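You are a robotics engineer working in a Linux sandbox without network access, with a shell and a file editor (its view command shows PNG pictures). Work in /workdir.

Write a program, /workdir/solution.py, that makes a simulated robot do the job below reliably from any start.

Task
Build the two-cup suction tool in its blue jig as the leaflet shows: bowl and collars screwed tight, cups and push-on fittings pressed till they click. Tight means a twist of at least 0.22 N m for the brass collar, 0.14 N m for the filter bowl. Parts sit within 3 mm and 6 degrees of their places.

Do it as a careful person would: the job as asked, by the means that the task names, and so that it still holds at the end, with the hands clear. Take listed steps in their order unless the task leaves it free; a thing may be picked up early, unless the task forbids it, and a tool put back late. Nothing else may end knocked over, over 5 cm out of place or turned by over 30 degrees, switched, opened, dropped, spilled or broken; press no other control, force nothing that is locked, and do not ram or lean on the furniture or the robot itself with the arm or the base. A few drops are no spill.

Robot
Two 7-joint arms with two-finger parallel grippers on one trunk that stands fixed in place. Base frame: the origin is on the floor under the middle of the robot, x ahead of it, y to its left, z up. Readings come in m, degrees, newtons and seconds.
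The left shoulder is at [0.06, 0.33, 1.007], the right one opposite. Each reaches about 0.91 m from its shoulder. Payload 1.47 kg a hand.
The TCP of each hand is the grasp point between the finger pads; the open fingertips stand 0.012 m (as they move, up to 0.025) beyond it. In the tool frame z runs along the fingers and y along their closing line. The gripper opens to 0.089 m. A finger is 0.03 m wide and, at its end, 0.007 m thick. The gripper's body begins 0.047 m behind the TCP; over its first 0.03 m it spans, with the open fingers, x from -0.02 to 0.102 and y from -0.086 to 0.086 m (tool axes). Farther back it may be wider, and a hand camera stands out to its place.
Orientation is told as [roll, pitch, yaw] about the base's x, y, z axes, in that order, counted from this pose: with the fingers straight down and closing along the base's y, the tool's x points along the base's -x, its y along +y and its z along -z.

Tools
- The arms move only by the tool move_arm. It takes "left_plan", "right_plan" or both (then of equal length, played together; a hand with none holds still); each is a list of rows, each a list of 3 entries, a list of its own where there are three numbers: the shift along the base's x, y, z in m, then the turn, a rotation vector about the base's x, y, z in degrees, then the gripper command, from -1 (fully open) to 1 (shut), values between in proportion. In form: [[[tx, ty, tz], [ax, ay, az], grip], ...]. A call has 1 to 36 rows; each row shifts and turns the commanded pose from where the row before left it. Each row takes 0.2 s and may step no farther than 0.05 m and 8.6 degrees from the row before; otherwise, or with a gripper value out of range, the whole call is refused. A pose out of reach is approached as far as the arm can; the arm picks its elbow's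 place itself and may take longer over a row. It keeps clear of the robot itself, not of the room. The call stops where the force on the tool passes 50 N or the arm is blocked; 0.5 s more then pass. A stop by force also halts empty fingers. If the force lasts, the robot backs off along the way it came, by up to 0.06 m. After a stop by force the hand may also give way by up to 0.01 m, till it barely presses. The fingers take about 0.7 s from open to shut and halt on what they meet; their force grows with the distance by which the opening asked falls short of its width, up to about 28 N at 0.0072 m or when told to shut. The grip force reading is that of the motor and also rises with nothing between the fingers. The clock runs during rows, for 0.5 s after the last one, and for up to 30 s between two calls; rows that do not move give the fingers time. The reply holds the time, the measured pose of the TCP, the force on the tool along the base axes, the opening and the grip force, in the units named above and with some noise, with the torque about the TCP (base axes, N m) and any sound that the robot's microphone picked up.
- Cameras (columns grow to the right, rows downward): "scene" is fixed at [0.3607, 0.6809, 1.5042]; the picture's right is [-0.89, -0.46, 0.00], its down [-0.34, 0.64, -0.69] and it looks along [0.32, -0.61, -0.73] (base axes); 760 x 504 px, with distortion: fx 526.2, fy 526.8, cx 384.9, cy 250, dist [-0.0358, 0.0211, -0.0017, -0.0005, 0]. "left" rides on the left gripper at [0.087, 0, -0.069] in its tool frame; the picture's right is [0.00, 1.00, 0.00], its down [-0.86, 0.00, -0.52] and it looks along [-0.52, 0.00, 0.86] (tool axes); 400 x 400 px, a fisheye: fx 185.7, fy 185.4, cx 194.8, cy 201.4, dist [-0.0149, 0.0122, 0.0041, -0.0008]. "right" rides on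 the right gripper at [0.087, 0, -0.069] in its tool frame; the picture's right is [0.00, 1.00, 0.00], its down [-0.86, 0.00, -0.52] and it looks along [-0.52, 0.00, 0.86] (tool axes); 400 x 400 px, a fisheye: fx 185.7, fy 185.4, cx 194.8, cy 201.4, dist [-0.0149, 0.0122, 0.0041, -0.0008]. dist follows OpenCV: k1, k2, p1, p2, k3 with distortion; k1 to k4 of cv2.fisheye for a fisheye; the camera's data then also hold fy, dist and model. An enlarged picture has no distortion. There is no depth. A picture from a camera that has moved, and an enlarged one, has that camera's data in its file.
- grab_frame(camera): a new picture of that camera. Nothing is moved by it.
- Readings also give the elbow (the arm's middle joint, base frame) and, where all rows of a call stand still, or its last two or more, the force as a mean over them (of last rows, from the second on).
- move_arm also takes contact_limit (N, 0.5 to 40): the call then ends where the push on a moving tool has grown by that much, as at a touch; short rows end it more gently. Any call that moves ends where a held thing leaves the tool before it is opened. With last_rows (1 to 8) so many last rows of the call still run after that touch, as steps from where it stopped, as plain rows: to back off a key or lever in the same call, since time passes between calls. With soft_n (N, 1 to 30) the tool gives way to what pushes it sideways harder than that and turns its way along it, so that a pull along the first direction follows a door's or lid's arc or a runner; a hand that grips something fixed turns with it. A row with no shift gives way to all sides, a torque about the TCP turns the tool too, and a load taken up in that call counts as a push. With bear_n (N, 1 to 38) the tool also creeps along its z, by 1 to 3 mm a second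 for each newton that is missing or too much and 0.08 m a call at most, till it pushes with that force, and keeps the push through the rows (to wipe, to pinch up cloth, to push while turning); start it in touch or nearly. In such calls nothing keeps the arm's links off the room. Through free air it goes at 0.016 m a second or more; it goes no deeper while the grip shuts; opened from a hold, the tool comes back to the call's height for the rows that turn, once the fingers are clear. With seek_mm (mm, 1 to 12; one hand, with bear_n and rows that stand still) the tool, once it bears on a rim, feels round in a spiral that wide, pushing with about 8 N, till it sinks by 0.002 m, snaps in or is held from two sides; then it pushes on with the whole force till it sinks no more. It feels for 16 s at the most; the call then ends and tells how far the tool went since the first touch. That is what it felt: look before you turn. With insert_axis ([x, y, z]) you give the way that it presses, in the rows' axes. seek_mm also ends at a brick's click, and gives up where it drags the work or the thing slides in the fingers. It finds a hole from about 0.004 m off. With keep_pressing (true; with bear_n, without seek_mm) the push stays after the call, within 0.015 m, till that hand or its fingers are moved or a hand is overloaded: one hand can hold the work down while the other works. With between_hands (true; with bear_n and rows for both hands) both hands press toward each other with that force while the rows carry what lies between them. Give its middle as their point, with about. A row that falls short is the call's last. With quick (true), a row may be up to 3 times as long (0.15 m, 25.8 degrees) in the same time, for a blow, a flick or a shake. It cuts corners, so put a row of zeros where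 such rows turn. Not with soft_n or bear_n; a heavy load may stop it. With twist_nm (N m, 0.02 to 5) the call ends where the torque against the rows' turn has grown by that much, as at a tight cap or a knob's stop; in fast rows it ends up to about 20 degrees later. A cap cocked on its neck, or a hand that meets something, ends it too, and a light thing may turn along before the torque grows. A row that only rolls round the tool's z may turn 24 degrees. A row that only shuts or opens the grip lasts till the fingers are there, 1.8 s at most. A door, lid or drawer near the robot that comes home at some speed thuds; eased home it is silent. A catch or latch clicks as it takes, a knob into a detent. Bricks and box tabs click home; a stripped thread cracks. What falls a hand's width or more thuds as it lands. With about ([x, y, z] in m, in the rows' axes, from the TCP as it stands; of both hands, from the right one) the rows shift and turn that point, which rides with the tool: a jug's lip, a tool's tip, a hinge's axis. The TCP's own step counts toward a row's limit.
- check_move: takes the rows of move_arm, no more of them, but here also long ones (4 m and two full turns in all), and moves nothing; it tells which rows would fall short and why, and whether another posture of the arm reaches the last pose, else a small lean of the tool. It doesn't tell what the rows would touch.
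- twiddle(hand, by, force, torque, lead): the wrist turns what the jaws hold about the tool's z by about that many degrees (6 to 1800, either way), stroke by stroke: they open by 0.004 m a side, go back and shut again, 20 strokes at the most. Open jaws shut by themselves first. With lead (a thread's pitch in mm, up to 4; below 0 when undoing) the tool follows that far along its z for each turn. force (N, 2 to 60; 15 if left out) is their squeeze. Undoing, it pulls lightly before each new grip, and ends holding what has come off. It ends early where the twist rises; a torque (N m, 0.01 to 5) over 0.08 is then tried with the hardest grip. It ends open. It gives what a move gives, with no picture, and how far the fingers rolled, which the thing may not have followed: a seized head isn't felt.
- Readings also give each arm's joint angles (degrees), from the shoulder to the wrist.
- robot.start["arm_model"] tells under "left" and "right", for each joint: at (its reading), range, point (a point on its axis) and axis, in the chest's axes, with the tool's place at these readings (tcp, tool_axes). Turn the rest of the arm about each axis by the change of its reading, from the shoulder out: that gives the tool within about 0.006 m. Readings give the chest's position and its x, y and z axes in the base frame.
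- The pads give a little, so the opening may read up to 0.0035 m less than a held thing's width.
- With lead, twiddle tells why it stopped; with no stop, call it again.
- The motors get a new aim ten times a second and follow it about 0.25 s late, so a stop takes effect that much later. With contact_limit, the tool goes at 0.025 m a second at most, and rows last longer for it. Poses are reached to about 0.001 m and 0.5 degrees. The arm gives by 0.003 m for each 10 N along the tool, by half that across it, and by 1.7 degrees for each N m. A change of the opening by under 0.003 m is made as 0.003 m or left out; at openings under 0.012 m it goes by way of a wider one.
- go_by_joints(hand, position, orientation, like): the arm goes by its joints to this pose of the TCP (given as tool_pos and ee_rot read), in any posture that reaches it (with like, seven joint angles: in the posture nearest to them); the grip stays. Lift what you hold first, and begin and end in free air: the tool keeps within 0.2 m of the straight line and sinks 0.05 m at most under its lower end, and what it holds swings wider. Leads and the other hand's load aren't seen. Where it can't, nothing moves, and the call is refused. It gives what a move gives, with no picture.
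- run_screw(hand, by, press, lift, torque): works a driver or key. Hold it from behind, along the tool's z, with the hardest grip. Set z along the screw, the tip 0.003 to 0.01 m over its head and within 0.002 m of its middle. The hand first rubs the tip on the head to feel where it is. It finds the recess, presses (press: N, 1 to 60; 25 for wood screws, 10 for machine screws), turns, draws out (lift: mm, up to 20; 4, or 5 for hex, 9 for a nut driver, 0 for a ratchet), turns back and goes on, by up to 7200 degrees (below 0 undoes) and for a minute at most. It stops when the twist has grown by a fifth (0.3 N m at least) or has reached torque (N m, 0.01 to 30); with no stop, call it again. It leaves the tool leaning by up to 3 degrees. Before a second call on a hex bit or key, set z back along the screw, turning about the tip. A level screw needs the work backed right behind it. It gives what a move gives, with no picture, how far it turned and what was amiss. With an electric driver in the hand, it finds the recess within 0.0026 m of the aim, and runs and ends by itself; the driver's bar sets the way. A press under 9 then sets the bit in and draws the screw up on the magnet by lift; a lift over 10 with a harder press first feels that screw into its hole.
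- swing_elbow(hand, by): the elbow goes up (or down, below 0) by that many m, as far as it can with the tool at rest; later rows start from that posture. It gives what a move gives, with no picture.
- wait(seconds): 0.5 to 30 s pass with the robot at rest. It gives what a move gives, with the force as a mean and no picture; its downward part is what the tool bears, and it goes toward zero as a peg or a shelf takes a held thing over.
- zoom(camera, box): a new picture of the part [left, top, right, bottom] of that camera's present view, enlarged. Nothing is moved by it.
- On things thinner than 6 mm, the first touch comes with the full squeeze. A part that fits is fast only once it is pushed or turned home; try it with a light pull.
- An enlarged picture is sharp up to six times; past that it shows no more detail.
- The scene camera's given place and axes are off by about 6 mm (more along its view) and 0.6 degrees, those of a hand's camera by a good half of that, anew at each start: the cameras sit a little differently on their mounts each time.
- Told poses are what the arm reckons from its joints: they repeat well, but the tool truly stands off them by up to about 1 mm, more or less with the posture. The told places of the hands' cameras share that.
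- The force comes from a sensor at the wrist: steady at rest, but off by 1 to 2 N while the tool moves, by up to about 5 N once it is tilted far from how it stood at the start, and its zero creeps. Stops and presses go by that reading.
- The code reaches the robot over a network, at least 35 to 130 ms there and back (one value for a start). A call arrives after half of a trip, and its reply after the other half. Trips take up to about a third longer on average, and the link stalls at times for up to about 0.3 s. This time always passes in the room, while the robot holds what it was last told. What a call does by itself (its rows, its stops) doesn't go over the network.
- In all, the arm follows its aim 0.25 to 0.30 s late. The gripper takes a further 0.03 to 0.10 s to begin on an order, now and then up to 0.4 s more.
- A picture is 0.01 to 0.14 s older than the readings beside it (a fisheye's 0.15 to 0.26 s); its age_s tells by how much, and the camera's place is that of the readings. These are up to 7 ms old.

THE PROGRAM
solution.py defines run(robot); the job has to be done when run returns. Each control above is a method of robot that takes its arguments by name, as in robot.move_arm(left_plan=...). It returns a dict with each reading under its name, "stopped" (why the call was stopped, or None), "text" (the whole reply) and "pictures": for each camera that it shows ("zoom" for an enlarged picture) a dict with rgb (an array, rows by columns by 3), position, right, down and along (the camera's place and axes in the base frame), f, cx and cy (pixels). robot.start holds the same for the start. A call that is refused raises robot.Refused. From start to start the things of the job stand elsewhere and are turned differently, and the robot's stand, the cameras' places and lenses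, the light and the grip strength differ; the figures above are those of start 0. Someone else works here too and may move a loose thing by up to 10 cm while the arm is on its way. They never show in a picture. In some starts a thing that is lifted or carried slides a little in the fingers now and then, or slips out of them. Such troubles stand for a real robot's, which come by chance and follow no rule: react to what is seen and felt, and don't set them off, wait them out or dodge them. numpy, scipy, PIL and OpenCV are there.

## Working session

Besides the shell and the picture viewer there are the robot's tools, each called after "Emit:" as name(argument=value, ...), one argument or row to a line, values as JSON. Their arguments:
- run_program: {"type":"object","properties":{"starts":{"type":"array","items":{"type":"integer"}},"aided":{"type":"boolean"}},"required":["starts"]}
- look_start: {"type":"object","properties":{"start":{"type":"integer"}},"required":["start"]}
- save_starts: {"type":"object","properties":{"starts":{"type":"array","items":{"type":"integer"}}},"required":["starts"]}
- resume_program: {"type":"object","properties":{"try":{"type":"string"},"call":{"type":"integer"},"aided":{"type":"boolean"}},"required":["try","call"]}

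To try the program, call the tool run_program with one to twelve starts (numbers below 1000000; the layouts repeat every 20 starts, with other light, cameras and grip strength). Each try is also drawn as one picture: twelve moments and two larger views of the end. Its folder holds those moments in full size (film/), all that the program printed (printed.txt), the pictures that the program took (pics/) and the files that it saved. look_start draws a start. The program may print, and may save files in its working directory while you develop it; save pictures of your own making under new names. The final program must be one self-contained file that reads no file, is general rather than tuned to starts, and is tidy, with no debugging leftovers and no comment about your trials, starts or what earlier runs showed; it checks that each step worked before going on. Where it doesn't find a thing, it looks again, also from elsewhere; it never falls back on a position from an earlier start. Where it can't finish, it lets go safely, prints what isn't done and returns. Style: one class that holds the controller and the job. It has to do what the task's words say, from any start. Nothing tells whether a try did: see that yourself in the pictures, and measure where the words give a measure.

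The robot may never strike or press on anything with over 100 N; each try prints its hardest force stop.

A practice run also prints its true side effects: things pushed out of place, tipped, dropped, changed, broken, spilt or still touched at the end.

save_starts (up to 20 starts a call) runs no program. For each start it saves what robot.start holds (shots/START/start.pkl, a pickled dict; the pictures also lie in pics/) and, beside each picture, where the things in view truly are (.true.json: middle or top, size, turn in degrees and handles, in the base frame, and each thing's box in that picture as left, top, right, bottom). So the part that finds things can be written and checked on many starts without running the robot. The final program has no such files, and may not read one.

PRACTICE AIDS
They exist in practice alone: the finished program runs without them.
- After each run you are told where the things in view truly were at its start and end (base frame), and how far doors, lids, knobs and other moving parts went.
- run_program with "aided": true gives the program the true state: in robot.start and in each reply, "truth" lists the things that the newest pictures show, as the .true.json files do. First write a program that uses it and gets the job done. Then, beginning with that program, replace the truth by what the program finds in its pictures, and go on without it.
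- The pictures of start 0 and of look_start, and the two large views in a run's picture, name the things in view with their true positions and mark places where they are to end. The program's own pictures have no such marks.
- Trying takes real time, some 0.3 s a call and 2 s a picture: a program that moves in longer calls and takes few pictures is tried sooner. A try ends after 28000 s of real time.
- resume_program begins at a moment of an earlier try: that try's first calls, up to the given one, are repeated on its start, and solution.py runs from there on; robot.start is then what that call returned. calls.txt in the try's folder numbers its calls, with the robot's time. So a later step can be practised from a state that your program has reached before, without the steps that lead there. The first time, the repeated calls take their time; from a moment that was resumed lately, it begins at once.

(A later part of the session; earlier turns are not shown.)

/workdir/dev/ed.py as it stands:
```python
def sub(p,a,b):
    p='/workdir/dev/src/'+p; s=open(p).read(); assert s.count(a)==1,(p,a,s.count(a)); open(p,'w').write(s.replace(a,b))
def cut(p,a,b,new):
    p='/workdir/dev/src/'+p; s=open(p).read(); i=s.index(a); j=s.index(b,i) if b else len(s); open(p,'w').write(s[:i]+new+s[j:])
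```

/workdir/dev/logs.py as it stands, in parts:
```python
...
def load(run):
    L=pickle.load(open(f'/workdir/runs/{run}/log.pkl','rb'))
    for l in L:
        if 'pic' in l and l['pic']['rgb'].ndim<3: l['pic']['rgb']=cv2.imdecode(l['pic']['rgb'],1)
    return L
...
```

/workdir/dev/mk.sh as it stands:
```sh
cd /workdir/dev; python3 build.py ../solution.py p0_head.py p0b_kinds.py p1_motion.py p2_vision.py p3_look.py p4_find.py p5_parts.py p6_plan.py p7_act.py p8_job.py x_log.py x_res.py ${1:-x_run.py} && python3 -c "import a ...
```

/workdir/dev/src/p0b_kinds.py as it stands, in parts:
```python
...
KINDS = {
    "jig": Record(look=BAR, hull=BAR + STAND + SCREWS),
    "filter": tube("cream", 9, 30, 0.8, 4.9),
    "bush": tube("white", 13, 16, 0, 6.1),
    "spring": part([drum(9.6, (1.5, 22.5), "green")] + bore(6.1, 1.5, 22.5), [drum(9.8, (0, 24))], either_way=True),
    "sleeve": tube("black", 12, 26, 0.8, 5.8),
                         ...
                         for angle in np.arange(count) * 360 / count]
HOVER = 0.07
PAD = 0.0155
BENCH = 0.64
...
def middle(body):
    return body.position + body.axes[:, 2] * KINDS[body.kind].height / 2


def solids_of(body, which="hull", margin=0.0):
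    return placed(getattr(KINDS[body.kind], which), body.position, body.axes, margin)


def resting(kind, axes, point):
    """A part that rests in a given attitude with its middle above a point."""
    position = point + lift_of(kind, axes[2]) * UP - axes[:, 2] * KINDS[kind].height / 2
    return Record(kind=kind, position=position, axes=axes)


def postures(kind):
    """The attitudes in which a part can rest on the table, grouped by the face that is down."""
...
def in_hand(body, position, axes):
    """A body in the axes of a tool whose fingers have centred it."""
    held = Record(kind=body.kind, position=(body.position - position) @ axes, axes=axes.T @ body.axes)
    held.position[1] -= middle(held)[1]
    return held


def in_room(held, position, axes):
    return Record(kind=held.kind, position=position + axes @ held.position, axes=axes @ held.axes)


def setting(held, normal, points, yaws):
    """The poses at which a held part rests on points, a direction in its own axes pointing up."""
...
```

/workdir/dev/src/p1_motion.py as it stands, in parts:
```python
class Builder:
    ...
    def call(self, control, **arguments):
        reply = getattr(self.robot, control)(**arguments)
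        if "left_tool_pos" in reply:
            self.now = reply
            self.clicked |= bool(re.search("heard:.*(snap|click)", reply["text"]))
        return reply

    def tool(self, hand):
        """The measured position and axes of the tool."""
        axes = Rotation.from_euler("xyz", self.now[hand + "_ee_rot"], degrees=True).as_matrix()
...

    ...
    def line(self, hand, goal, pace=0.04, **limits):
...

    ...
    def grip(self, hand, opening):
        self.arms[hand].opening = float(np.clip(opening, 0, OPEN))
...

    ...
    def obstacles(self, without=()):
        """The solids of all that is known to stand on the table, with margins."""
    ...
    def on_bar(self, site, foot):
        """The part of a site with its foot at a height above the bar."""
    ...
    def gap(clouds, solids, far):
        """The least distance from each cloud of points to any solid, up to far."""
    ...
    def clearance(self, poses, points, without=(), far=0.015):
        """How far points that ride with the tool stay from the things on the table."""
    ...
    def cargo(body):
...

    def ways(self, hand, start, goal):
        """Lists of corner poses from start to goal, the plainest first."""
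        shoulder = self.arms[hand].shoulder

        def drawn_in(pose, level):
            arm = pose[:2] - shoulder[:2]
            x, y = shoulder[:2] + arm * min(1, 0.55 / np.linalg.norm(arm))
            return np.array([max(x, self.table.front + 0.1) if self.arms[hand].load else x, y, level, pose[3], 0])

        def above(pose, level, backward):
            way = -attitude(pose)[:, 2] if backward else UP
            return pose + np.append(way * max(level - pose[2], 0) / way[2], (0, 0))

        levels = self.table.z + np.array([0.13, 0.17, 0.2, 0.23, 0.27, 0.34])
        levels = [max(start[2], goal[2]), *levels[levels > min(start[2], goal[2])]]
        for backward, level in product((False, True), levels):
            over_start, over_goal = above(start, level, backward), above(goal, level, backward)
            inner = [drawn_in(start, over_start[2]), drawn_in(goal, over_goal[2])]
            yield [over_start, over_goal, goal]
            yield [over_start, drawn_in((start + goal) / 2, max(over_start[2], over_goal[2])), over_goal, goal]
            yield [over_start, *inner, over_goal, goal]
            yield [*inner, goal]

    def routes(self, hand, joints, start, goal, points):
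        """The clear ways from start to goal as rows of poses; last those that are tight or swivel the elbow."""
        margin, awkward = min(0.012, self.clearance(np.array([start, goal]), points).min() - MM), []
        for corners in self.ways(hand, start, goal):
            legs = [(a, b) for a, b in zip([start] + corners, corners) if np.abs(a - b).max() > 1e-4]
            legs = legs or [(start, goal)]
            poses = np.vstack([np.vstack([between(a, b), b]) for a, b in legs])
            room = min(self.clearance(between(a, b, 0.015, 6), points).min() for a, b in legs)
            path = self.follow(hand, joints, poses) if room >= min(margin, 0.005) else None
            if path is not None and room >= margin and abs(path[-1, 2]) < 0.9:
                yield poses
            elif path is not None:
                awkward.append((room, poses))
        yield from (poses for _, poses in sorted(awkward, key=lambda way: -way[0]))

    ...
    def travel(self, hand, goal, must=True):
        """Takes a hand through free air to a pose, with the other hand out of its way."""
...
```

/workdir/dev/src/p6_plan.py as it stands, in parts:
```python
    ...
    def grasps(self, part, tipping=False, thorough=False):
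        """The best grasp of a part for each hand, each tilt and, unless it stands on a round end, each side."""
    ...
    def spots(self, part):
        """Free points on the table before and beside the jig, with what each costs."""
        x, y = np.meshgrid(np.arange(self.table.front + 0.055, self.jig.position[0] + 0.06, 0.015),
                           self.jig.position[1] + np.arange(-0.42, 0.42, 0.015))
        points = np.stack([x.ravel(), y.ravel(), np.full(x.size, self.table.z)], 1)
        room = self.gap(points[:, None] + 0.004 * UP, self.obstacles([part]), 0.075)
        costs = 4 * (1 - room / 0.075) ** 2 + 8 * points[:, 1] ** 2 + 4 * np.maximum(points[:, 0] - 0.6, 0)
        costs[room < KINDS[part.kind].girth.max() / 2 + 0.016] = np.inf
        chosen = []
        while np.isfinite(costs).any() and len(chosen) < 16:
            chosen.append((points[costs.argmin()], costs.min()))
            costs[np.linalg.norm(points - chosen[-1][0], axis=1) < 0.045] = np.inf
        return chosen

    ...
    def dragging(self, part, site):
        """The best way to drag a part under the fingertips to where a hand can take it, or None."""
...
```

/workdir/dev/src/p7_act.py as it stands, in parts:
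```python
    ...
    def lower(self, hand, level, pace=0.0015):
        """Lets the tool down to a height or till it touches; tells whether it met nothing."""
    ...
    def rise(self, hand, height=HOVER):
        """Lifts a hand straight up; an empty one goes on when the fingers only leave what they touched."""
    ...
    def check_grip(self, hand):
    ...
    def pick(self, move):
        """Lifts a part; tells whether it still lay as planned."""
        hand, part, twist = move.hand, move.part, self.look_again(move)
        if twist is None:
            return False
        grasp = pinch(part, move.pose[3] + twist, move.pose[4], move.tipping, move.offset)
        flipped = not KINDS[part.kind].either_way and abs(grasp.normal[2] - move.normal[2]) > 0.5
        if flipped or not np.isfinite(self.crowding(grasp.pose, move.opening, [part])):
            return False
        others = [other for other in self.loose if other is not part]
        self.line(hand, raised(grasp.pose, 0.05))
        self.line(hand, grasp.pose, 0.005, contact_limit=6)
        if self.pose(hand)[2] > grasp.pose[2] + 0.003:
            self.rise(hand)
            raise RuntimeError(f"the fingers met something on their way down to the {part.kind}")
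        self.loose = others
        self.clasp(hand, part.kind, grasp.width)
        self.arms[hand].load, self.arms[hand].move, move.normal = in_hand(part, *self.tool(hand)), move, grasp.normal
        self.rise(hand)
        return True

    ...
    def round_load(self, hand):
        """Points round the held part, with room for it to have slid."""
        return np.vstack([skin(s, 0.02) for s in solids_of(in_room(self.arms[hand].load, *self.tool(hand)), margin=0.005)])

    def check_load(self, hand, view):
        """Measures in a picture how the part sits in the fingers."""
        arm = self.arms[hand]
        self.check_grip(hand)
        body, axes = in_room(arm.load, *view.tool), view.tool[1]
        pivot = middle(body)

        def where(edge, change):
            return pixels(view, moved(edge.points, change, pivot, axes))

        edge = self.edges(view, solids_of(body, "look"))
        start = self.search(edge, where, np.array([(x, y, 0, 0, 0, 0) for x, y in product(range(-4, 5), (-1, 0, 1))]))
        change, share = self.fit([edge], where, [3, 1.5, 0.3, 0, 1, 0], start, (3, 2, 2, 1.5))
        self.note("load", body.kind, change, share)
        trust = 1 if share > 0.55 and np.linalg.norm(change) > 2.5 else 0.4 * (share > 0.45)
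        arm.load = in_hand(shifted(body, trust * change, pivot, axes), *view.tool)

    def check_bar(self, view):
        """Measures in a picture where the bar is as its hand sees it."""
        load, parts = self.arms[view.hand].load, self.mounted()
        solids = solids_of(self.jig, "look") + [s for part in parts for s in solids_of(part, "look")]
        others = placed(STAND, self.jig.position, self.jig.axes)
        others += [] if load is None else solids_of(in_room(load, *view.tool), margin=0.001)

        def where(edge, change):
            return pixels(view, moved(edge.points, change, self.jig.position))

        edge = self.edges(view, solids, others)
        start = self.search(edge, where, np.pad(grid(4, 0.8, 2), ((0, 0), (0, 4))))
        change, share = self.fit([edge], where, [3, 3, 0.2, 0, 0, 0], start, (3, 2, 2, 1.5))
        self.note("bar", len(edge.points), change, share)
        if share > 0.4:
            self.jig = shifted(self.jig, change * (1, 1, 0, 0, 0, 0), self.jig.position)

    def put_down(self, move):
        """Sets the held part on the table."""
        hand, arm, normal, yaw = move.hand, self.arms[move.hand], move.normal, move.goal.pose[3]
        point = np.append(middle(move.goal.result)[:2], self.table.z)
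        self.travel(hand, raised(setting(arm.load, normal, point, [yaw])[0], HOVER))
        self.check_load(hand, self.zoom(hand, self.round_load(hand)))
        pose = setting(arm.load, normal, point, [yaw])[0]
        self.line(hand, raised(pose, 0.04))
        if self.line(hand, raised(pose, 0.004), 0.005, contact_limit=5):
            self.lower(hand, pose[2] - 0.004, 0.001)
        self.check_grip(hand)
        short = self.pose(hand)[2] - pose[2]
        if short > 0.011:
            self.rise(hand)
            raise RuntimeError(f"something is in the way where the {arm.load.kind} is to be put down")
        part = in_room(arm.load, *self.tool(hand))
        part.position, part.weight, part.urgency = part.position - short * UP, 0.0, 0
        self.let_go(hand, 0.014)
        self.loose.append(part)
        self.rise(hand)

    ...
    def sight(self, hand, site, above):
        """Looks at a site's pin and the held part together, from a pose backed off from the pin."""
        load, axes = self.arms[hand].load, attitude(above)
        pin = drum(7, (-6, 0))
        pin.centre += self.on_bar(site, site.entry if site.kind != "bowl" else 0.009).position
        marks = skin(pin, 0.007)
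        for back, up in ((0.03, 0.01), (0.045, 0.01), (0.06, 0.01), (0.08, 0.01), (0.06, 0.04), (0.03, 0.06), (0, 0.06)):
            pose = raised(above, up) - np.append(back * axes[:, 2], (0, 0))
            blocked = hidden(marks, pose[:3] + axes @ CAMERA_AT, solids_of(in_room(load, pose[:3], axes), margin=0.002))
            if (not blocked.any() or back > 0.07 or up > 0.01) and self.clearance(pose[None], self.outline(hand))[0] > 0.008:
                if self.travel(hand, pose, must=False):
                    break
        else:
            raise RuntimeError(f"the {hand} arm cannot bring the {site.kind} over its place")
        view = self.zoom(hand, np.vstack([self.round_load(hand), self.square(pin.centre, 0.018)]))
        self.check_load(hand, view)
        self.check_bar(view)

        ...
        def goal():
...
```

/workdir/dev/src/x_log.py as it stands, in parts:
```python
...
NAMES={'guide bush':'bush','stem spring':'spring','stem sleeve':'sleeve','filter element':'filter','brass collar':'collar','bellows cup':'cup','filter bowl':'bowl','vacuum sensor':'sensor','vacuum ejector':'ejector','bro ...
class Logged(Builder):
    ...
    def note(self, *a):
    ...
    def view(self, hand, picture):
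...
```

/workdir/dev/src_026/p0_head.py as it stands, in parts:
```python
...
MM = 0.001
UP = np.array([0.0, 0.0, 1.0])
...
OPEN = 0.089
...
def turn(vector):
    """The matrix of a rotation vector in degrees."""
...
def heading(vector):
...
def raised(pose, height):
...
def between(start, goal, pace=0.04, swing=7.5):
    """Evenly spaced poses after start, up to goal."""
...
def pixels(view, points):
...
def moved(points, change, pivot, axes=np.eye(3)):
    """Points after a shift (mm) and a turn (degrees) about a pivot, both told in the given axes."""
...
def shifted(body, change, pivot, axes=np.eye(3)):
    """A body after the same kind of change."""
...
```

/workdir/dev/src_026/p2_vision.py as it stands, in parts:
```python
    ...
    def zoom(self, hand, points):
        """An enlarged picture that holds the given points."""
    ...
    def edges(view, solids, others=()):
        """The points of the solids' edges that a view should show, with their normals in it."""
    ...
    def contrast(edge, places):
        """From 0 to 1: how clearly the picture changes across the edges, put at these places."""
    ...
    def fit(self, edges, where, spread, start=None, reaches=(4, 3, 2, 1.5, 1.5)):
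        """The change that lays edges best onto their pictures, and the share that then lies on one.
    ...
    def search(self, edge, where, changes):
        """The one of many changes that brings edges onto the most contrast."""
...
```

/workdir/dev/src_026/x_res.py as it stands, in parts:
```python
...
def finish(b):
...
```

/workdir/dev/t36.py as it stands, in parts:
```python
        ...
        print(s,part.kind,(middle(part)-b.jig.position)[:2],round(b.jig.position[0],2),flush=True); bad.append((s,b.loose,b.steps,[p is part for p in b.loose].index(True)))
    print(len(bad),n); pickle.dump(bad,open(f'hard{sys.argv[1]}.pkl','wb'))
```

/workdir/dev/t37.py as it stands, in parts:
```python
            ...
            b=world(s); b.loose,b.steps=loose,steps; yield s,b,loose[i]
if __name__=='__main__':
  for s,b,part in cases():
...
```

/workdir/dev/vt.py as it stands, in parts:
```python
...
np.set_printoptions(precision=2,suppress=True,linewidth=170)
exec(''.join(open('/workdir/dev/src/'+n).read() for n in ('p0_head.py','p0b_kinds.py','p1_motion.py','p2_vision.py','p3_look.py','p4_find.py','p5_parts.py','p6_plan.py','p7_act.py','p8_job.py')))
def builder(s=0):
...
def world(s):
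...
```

```bash
cd /workdir/dev; cp -r src src_028; cat ed.py; python3 - <<'E'
from ed import *
sub('p0b_kinds.py','''HOVER = 0.07
''','''SLIDES = np.array([(x, 0, z, 0, 0, 0) for x, z in product(range(-20, 21), range(-4, 21)) if z <= 4 or x >= -2])
HOVER = 0.07
LIFT = 0.022
''')
sub('p1_motion.py','''    def ways(self, hand, start, goal):
        """Lists of corner poses from start to goal, the plainest first."""
''','''    def skimming(self, start, goal, points):
        """The corner poses of the straight way from start to goal that stays lowest."""
        track = np.vstack([start, between(start, goal, 0.02)])
        track[:, 2], tight = min(start[2], goal[2]), np.arange(len(track))
        for _ in range(20):
            tight = tight[self.clearance(track[tight], points) < 0.0145]
            if not len(tight):
                break
            track[tight, 2] += 0.012
        levels = np.pad(track[:, 2], 1, mode="edge")
        levels = np.max([levels[:-2], levels[1:-1], levels[2:]], 0)
        levels[[0, -1]] = np.maximum(levels[[0, -1]], (start[2], goal[2]))
        track[:, 2] = np.minimum(np.maximum.accumulate(levels), np.maximum.accumulate(levels[::-1])[::-1])
        return [track[0], *track[1:-1][np.abs(np.diff(track[:, 2], 2)) > 1e-6], track[-1], goal]

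    def ways(self, hand, start, goal, points):
        """Lists of corner poses from start to goal, the plainest first; a load is carried low."""
''')
sub('p1_motion.py','''max(x, self.table.front + 0.1) if''','''max(x, self.table.front + 0.13) if''')
sub('p1_motion.py','''        levels = self.table.z + np.array([0.13,''','''        if self.arms[hand].load:
            yield self.skimming(start, goal, points)
        levels = self.table.z + np.array([0.13,''')
sub('p1_motion.py','''self.ways(hand, start, goal):''','''self.ways(hand, start, goal, points):''')
sub('p1_motion.py','''np.vstack([between(a, b), b]) for a, b in legs])''','''np.vstack([between(a, b, 0.03 if self.arms[hand].load else 0.04), b]) for a, b in legs])''')
sub('p6_plan.py','''+ 4 * np.maximum(points[:, 0] - 0.6, 0)
''','''+ 4 * np.maximum(points[:, 0] - 0.6, 0)
        costs += 8 * np.maximum(1 - (points[:, 0] - self.table.front) / 0.16, 0) ** 2
''')
sub('p7_act.py','''move, grasp.normal
        self.rise(hand)''','''move, grasp.normal
        self.rise(hand, LIFT)''')
sub('p7_act.py','''*self.tool(hand)), margin=0.005)])''','''*self.tool(hand)), margin=0.01)])''')
cut('p7_act.py','    def check_load','    def check_bar','''    def check_load(self, hand, view):
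        """Measures in a picture how the part sits in the fingers; tells whether it has slid far."""
        arm = self.arms[hand]
        self.check_grip(hand)
        body, axes = in_room(arm.load, *view.tool), view.tool[1]
        pivot = middle(body)

        def where(edge, change):
            return pixels(view, moved(edge.points, change, pivot, axes))

        edge = self.edges(view, solids_of(body, "look"))
        blunt = Record(view=view, normals=edge.normals * view.f * MM / np.linalg.norm(pivot - view.position) / 3)
        scores = self.contrast(blunt, pixels(view, edge.points + (SLIDES[:, :3] * MM @ axes.T)[:, None])).mean(1)
        sizes = np.linalg.norm(SLIDES, axis=1)
        best = (scores * (1 - sizes / 200)).argmax()
        self.note("slide", SLIDES[best], scores[best] / scores[sizes < 4.1].max())
        if scores[best] > 1.24 * scores[sizes < 4.1].max():
            arm.load = in_hand(shifted(body, SLIDES[best], pivot, axes), *view.tool)
            return True
        start = self.search(edge, where, np.array([(x, y, 0, 0, 0, 0) for x, y in product(range(-4, 5), (-1, 0, 1))]))
        change, share = self.fit([edge], where, [3, 1.5, 0.3, 0, 1, 0], start, (3, 2, 2, 1.5))
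        self.note("load", body.kind, change, share)
        trust = 1 if share > 0.55 and np.linalg.norm(change) > 2.5 else 0.4 * (share > 0.45)
        arm.load = in_hand(shifted(body, trust * change, pivot, axes), *view.tool)
        return False

''')
cut('p7_act.py','        self.travel(hand, raised(setting(arm.load','        part = in_room(arm.load','''        self.travel(hand, raised(setting(arm.load, normal, point, [yaw])[0], LIFT))
        self.check_load(hand, self.zoom(hand, self.round_load(hand)))
        pose = setting(arm.load, normal, point, [yaw])[0]
        if self.line(hand, raised(pose, 0.004), 0.003, contact_limit=5):
            self.lower(hand, pose[2] - 0.01, 0.001)
        self.check_grip(hand)
        short = self.pose(hand)[2] - pose[2]
        if short > 0.018:
            self.rise(hand)
            raise RuntimeError(f"something is in the way where the {arm.load.kind} is to be put down")
''')
sub('p7_act.py','''        self.check_load(hand, view)
        self.check_bar(view)''','''        if self.check_load(hand, view):
            raise RuntimeError(f"the {site.kind} has slid in the fingers")
        self.check_bar(view)''')
E
cat > t42.py <<'E'
from vt import *
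import collections
H=pickle.load(open('held.pkl','rb')); b=builder(0); rng=np.random.default_rng(1); b.check_grip=lambda h:None
R=collections.defaultdict(list); last=[]
b.note=lambda *a: last.append(a[2]) if a[0]=='slide' else None
t0=time.time()
for run,i,v,p,e in H:
    v.image=v.image.astype(np.float32)
    def go(p):
        b.arms['left'].load=Record(kind=p.kind,position=(p.position-v.tool[0])@v.tool[1],axes=v.tool[1].T@p.axes); return b.check_load('left',v)
    r=go(p)
    if np.linalg.norm(e)>2.5 or r: print(run,i,p.kind,e,r,round(last[-1],2)); continue
    n=last[-1]; d=np.array([rng.uniform(10,17),0,rng.uniform(0,8)])
    go(shifted(p,np.append(-d,(0,0,0)),middle(p),v.tool[1])); R[p.kind].append((n,last[-1]))
print(time.time()-t0)
for k,r in R.items(): r=np.array(r); print(k,len(r),np.sort(r[:,0])[-3:],np.sort(r[:,1])[:4])
E
OMP_NUM_THREADS=1 python3 t42.py
```

```text
def sub(p,a,b):
    p='/workdir/dev/src/'+p; s=open(p).read(); assert s.count(a)==1,(p,a,s.count(a)); open(p,'w').write(s.replace(a,b))
def cut(p,a,b,new):
    p='/workdir/dev/src/'+p; s=open(p).read(); i=s.index(a); j=s.index(b,i) if b else len(s); open(p,'w').write(s[:i]+new+s[j:])
026_start12 51 ejector [-2.09  0.36  3.31] False 1.0
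026_start8 32 bowl [6.68 0.78 1.93] True 1.46
028_start13 29 bowl [12.18 -0.5   0.11] True 1.66
028_start15 71 sleeve [15.98  0.67  5.94] True 3.29
028_start17 41 sensor [-0.31  0.62  3.7 ] False 1.0
028_start18 31 bowl [-4.04  0.68  7.34] False 1.0
028_start2 57 silencer [0.31 0.38 2.88] False 1.01
16.158140897750854
filter 26 [1.   1.04 1.04] [1.62 1.82 2.05 2.19]
bowl 48 [1.02 1.02 1.05] [1.36 1.54 1.64 1.68]
sensor 47 [1.   1.   1.06] [1.75 1.75 1.76 1.83]
ejector 46 [1.01 1.02 1.03] [1.17 1.24 1.65 1.73]
silencer 44 [1.09 1.12 1.13] [1.02 1.19 1.22 1.22]
bush 36 [1.1  1.13 1.19] [1.41 1.43 1.68 1.81]
spring 34 [1.15 1.17 1.23] [1.42 1.56 1.57 1.59]
sleeve 33 [1. 1. 1.] [1.7  1.86 1.89 1.94]
collar 31 [1.   1.   1.02] [1.85 2.56 2.56 2.57]
cup 30 [1.01 1.02 1.02] [1.36 1.37 1.42 1.42]
```

```bash
cd /workdir/dev; cat > t43.py <<'E'
from vt import *
def samples(seed,n):
    rng=np.random.default_rng(seed)
    while n:
        s=int(rng.integers(20)); b=world(s); part=b.loose[rng.integers(len(b.loose))]
        for sites in b.steps:
            if sites[0].kind==part.kind: break
            b.loose=[p for p in b.loose if p.kind!=sites[0].kind]
            for x in sites: x.foot=x.seat
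        site=sites[rng.integers(len(sites))]
        groups=postures(part.kind); g=groups[-1] if (rng.random()<0.65 and part.kind not in('cup','collar')) else groups[rng.integers(len(groups)-1)]
        ax=turn([0,0,rng.uniform(0,360)])@g[0]
        point=b.on_bar(site,0).position*(1,1,0)+0.74*UP+0.16*np.sqrt(rng.random())*turn([0,0,rng.uniform(0,360)])[0]
        new=resting(part.kind,ax,point)
        if rng.random()<0.25:
            loc=(point-b.jig.position)@b.jig.axes
            if abs(loc[1])>0.16: continue
            if abs(ax[2,2])<0.5: ax=turn([0,0,heading(b.jig.axes[:,0])+180*rng.integers(2)])@g[0]
            loc[0]=np.sign(loc[0])*(0.0465+KINDS[part.kind].girth.max()/2); new=resting(part.kind,ax,b.jig.position+b.jig.axes@loc)
        part.position,part.axes=new.position,new.axes
        if b.gap(b.cargo(part)[None],b.obstacles([part]),0.01)[0]<0.0002: continue
        n-=1; yield s,b,part,site
def tell(s,b,part): return (s,part.kind,((middle(part)-b.jig.position)@b.jig.axes)[:2].round(3),round(b.jig.position[0],2),'up' if abs(part.axes[2,2])>0.5 else round(heading(part.axes[:,2])))
if __name__=='__main__':
    bad=[];n=0
    for s,b,part,site in samples(int(sys.argv[1]),150):
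        n+=1
        if b.grasps(part) or b.grasps(part,thorough=True): continue
        d=b.dragging(part,site)
        print(*tell(s,b,part),d and round(d.cost,1),flush=True); bad.append((s,b.loose,b.steps,[p is part for p in b.loose].index(True)))
    print(len(bad),n); pickle.dump(bad,open(f'hard{sys.argv[1]}.pkl','wb'))
E
OMP_NUM_THREADS=1 timeout 570 python3 t43.py 3 > o1.txt & OMP_NUM_THREADS=1 timeout 570 python3 t43.py 4 > o2.txt; wait; cat o1.txt o2.txt; cat t37.py | head -12
```

```text
18 sleeve [ 0.06 -0.07] 0.68 up None
12 spring [ 0.1  -0.14] 0.73 -171 None
7 cup [ 0.07 -0.03] 0.68 up 3.4
17 spring [0.07 0.01] 0.68 48 None
15 bush [ 0.06 -0.09] 0.73 -90 None
5 spring [0.06 0.04] 0.68 -90 None
14 silencer [-0.06 -0.02] 0.63 -90 None
9 sensor [0.06 0.12] 0.68 90 None
2 filter [0.06 0.06] 0.78 -90 None
18 filter [0.15 0.02] 0.68 152 3.0
12 bush [0.06 0.01] 0.73 -90 None
5 collar [ 0.07 -0.05] 0.68 up None
18 spring [0.06 0.05] 0.68 90 None
12 spring [ 0.1  -0.12] 0.73 up 3.8
7 bush [0.07 0.04] 0.68 -61 7.5
12 silencer [ 0.06 -0.06] 0.73 up None
5 sleeve [ 0.06 -0.05] 0.68 up None
12 ejector [ 0.07 -0.09] 0.73 up 34.2
0 sleeve [0.06 0.07] 0.68 90 None
19 150
15 spring [0.06 0.02] 0.73 90 None
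12 collar [ 0.07 -0.01] 0.73 up None
1 filter [0.06 0.01] 0.68 up 2.9
10 spring [0.06 0.05] 0.68 90 None
11 bush [0.06 0.12] 0.68 90 None
15 filter [0.06 0.14] 0.73 up None
17 bush [0.06 0.05] 0.68 -85 None
2 collar [0.15 0.16] 0.78 up 7.1
12 collar [0.09 0.02] 0.73 up None
12 silencer [0.06 0.05] 0.73 90 None
11 cup [ 0.07 -0.13] 0.68 up 6.4
9 cup [ 0.07 -0.05] 0.68 up None
18 cup [ 0.07 -0.15] 0.68 up 2.1
5 sleeve [ 0.09 -0.13] 0.68 95 None
7 spring [ 0.06 -0.08] 0.68 -90 None
15 silencer [0.06 0.  ] 0.73 90 None
12 bush [0.08 0.  ] 0.73 -164 None
11 collar [ 0.07 -0.12] 0.68 up None
4 spring [0.08 0.06] 0.68 -164 None
10 collar [ 0.07 -0.06] 0.68 up None
2 filter [0.07 0.11] 0.78 up None
12 sleeve [ 0.06 -0.18] 0.73 2 None
22 150
from vt import *
def cases():
    b=world(2); yield 2,b,[p for p in b.loose if p.kind=='bowl'][0]
    for k in (1,2):
        for s,loose,steps,i in pickle.load(open(f'hard{k}.pkl','rb')):
            b=world(s); b.loose,b.steps=loose,steps; yield s,b,loose[i]
if __name__=='__main__':
  for s,b,part in cases():
    block=solids_of(part)[0]; top=block.centre+(np.abs(block.axes[2])@block.half)*UP; R=[]
    for hand in HANDS:
        poses=np.array([(0,0,0,yaw,tilt) for yaw in b.yaws(hand,part.position) for tilt in range(-40,65,10)],float)
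        edge=np.outer(-np.sign(poses[:,4]),(PAD,0,0))+(0,0,fingertip(0))
```

```bash
cd /workdir/dev; cat > src/x_chaos.py <<'E'

class Chaos(Logged):
    def move(self, hand, poses, settle=1, **limits):
        arm = self.arms[hand]
        if not hasattr(self, 'rng'): self.rng = np.random.default_rng(int(self.now['left_tool_pos'][0] * 1e4 + self.now['right_tool_pos'][1] * 1e6) % 100000)
        if arm.load is None or settle != 2 or len(poses) < 8 or self.rng.random() > 0.22:
            return super().move(hand, poses, settle, **limits)
        k = int(self.rng.integers(1, min(len(poses), 34)))
        rows = self.rows(hand, poses)[:k + 2]; shut, wide = 1 - 2 * arm.opening / OPEN, max(1 - 2 * (arm.move.width + 0.012) / OPEN, -1)
        arm.parked = False
        self.call('move_arm', **{hand + '_plan': [[s.tolist(), t.tolist(), float(shut if i < k else wide)] for i, (s, t) in enumerate(rows)]})
        arm.yaw = poses[len(rows) - 1, 3]
        self.grip(hand, arm.opening); self.call('wait', seconds=1.5)
        self.robot.grab_frame(camera='scene')
        T = [t for t in self.truth if NAMES.get(t['name']) == arm.load.kind]
        t = min(T, key=lambda t: np.linalg.norm((t['centre'] - poses[k, :3])[:2]) + 10 * (t['centre'][2] > 0.8)) if T else None
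        self.note('CHAOS', arm.load.kind, 'from', (poses[k, :3] - self.jig.position + (0, 0, 0.066)), 'to', t and ((t['centre'] - self.jig.position + (0, 0, 0.066)), t['tilt']))
        self.now['stopped'] = 'chaos'
        return False

def run(robot):
    finish(Chaos(robot))
E
sh mk.sh x_chaos.py; python3 - <<'E'
import pickle,numpy as np
s=pickle.load(open('/workdir/shots/0/start.pkl','rb')); m=s['arm_model']['left']; print(m['range']); p=np.array(m['point']); print(np.linalg.norm(p[3]-p[1]),np.linalg.norm(p[5]-p[3]),np.linalg.norm(m['tcp']-p[5]), p)
E
```

```text
2055 ../solution.py
[[-175.0, 175.0], [-116.0, 118.0], [-175.0, 175.0], [-3.0, 181.0], [-175.0, 175.0], [-95.0, 178.0], [-175.0, 175.0]]
0.2976808189991421 0.3511609032907849 0.2582358030947684 [[0.06   0.33   0.    ]
 [0.06   0.33   0.    ]
 [0.0415 0.5191 0.223 ]
 [0.0815 0.4949 0.2469]
 [0.3468 0.2839 0.3386]
 [0.3468 0.2839 0.3386]
 [0.401  0.2309 0.2415]]
```

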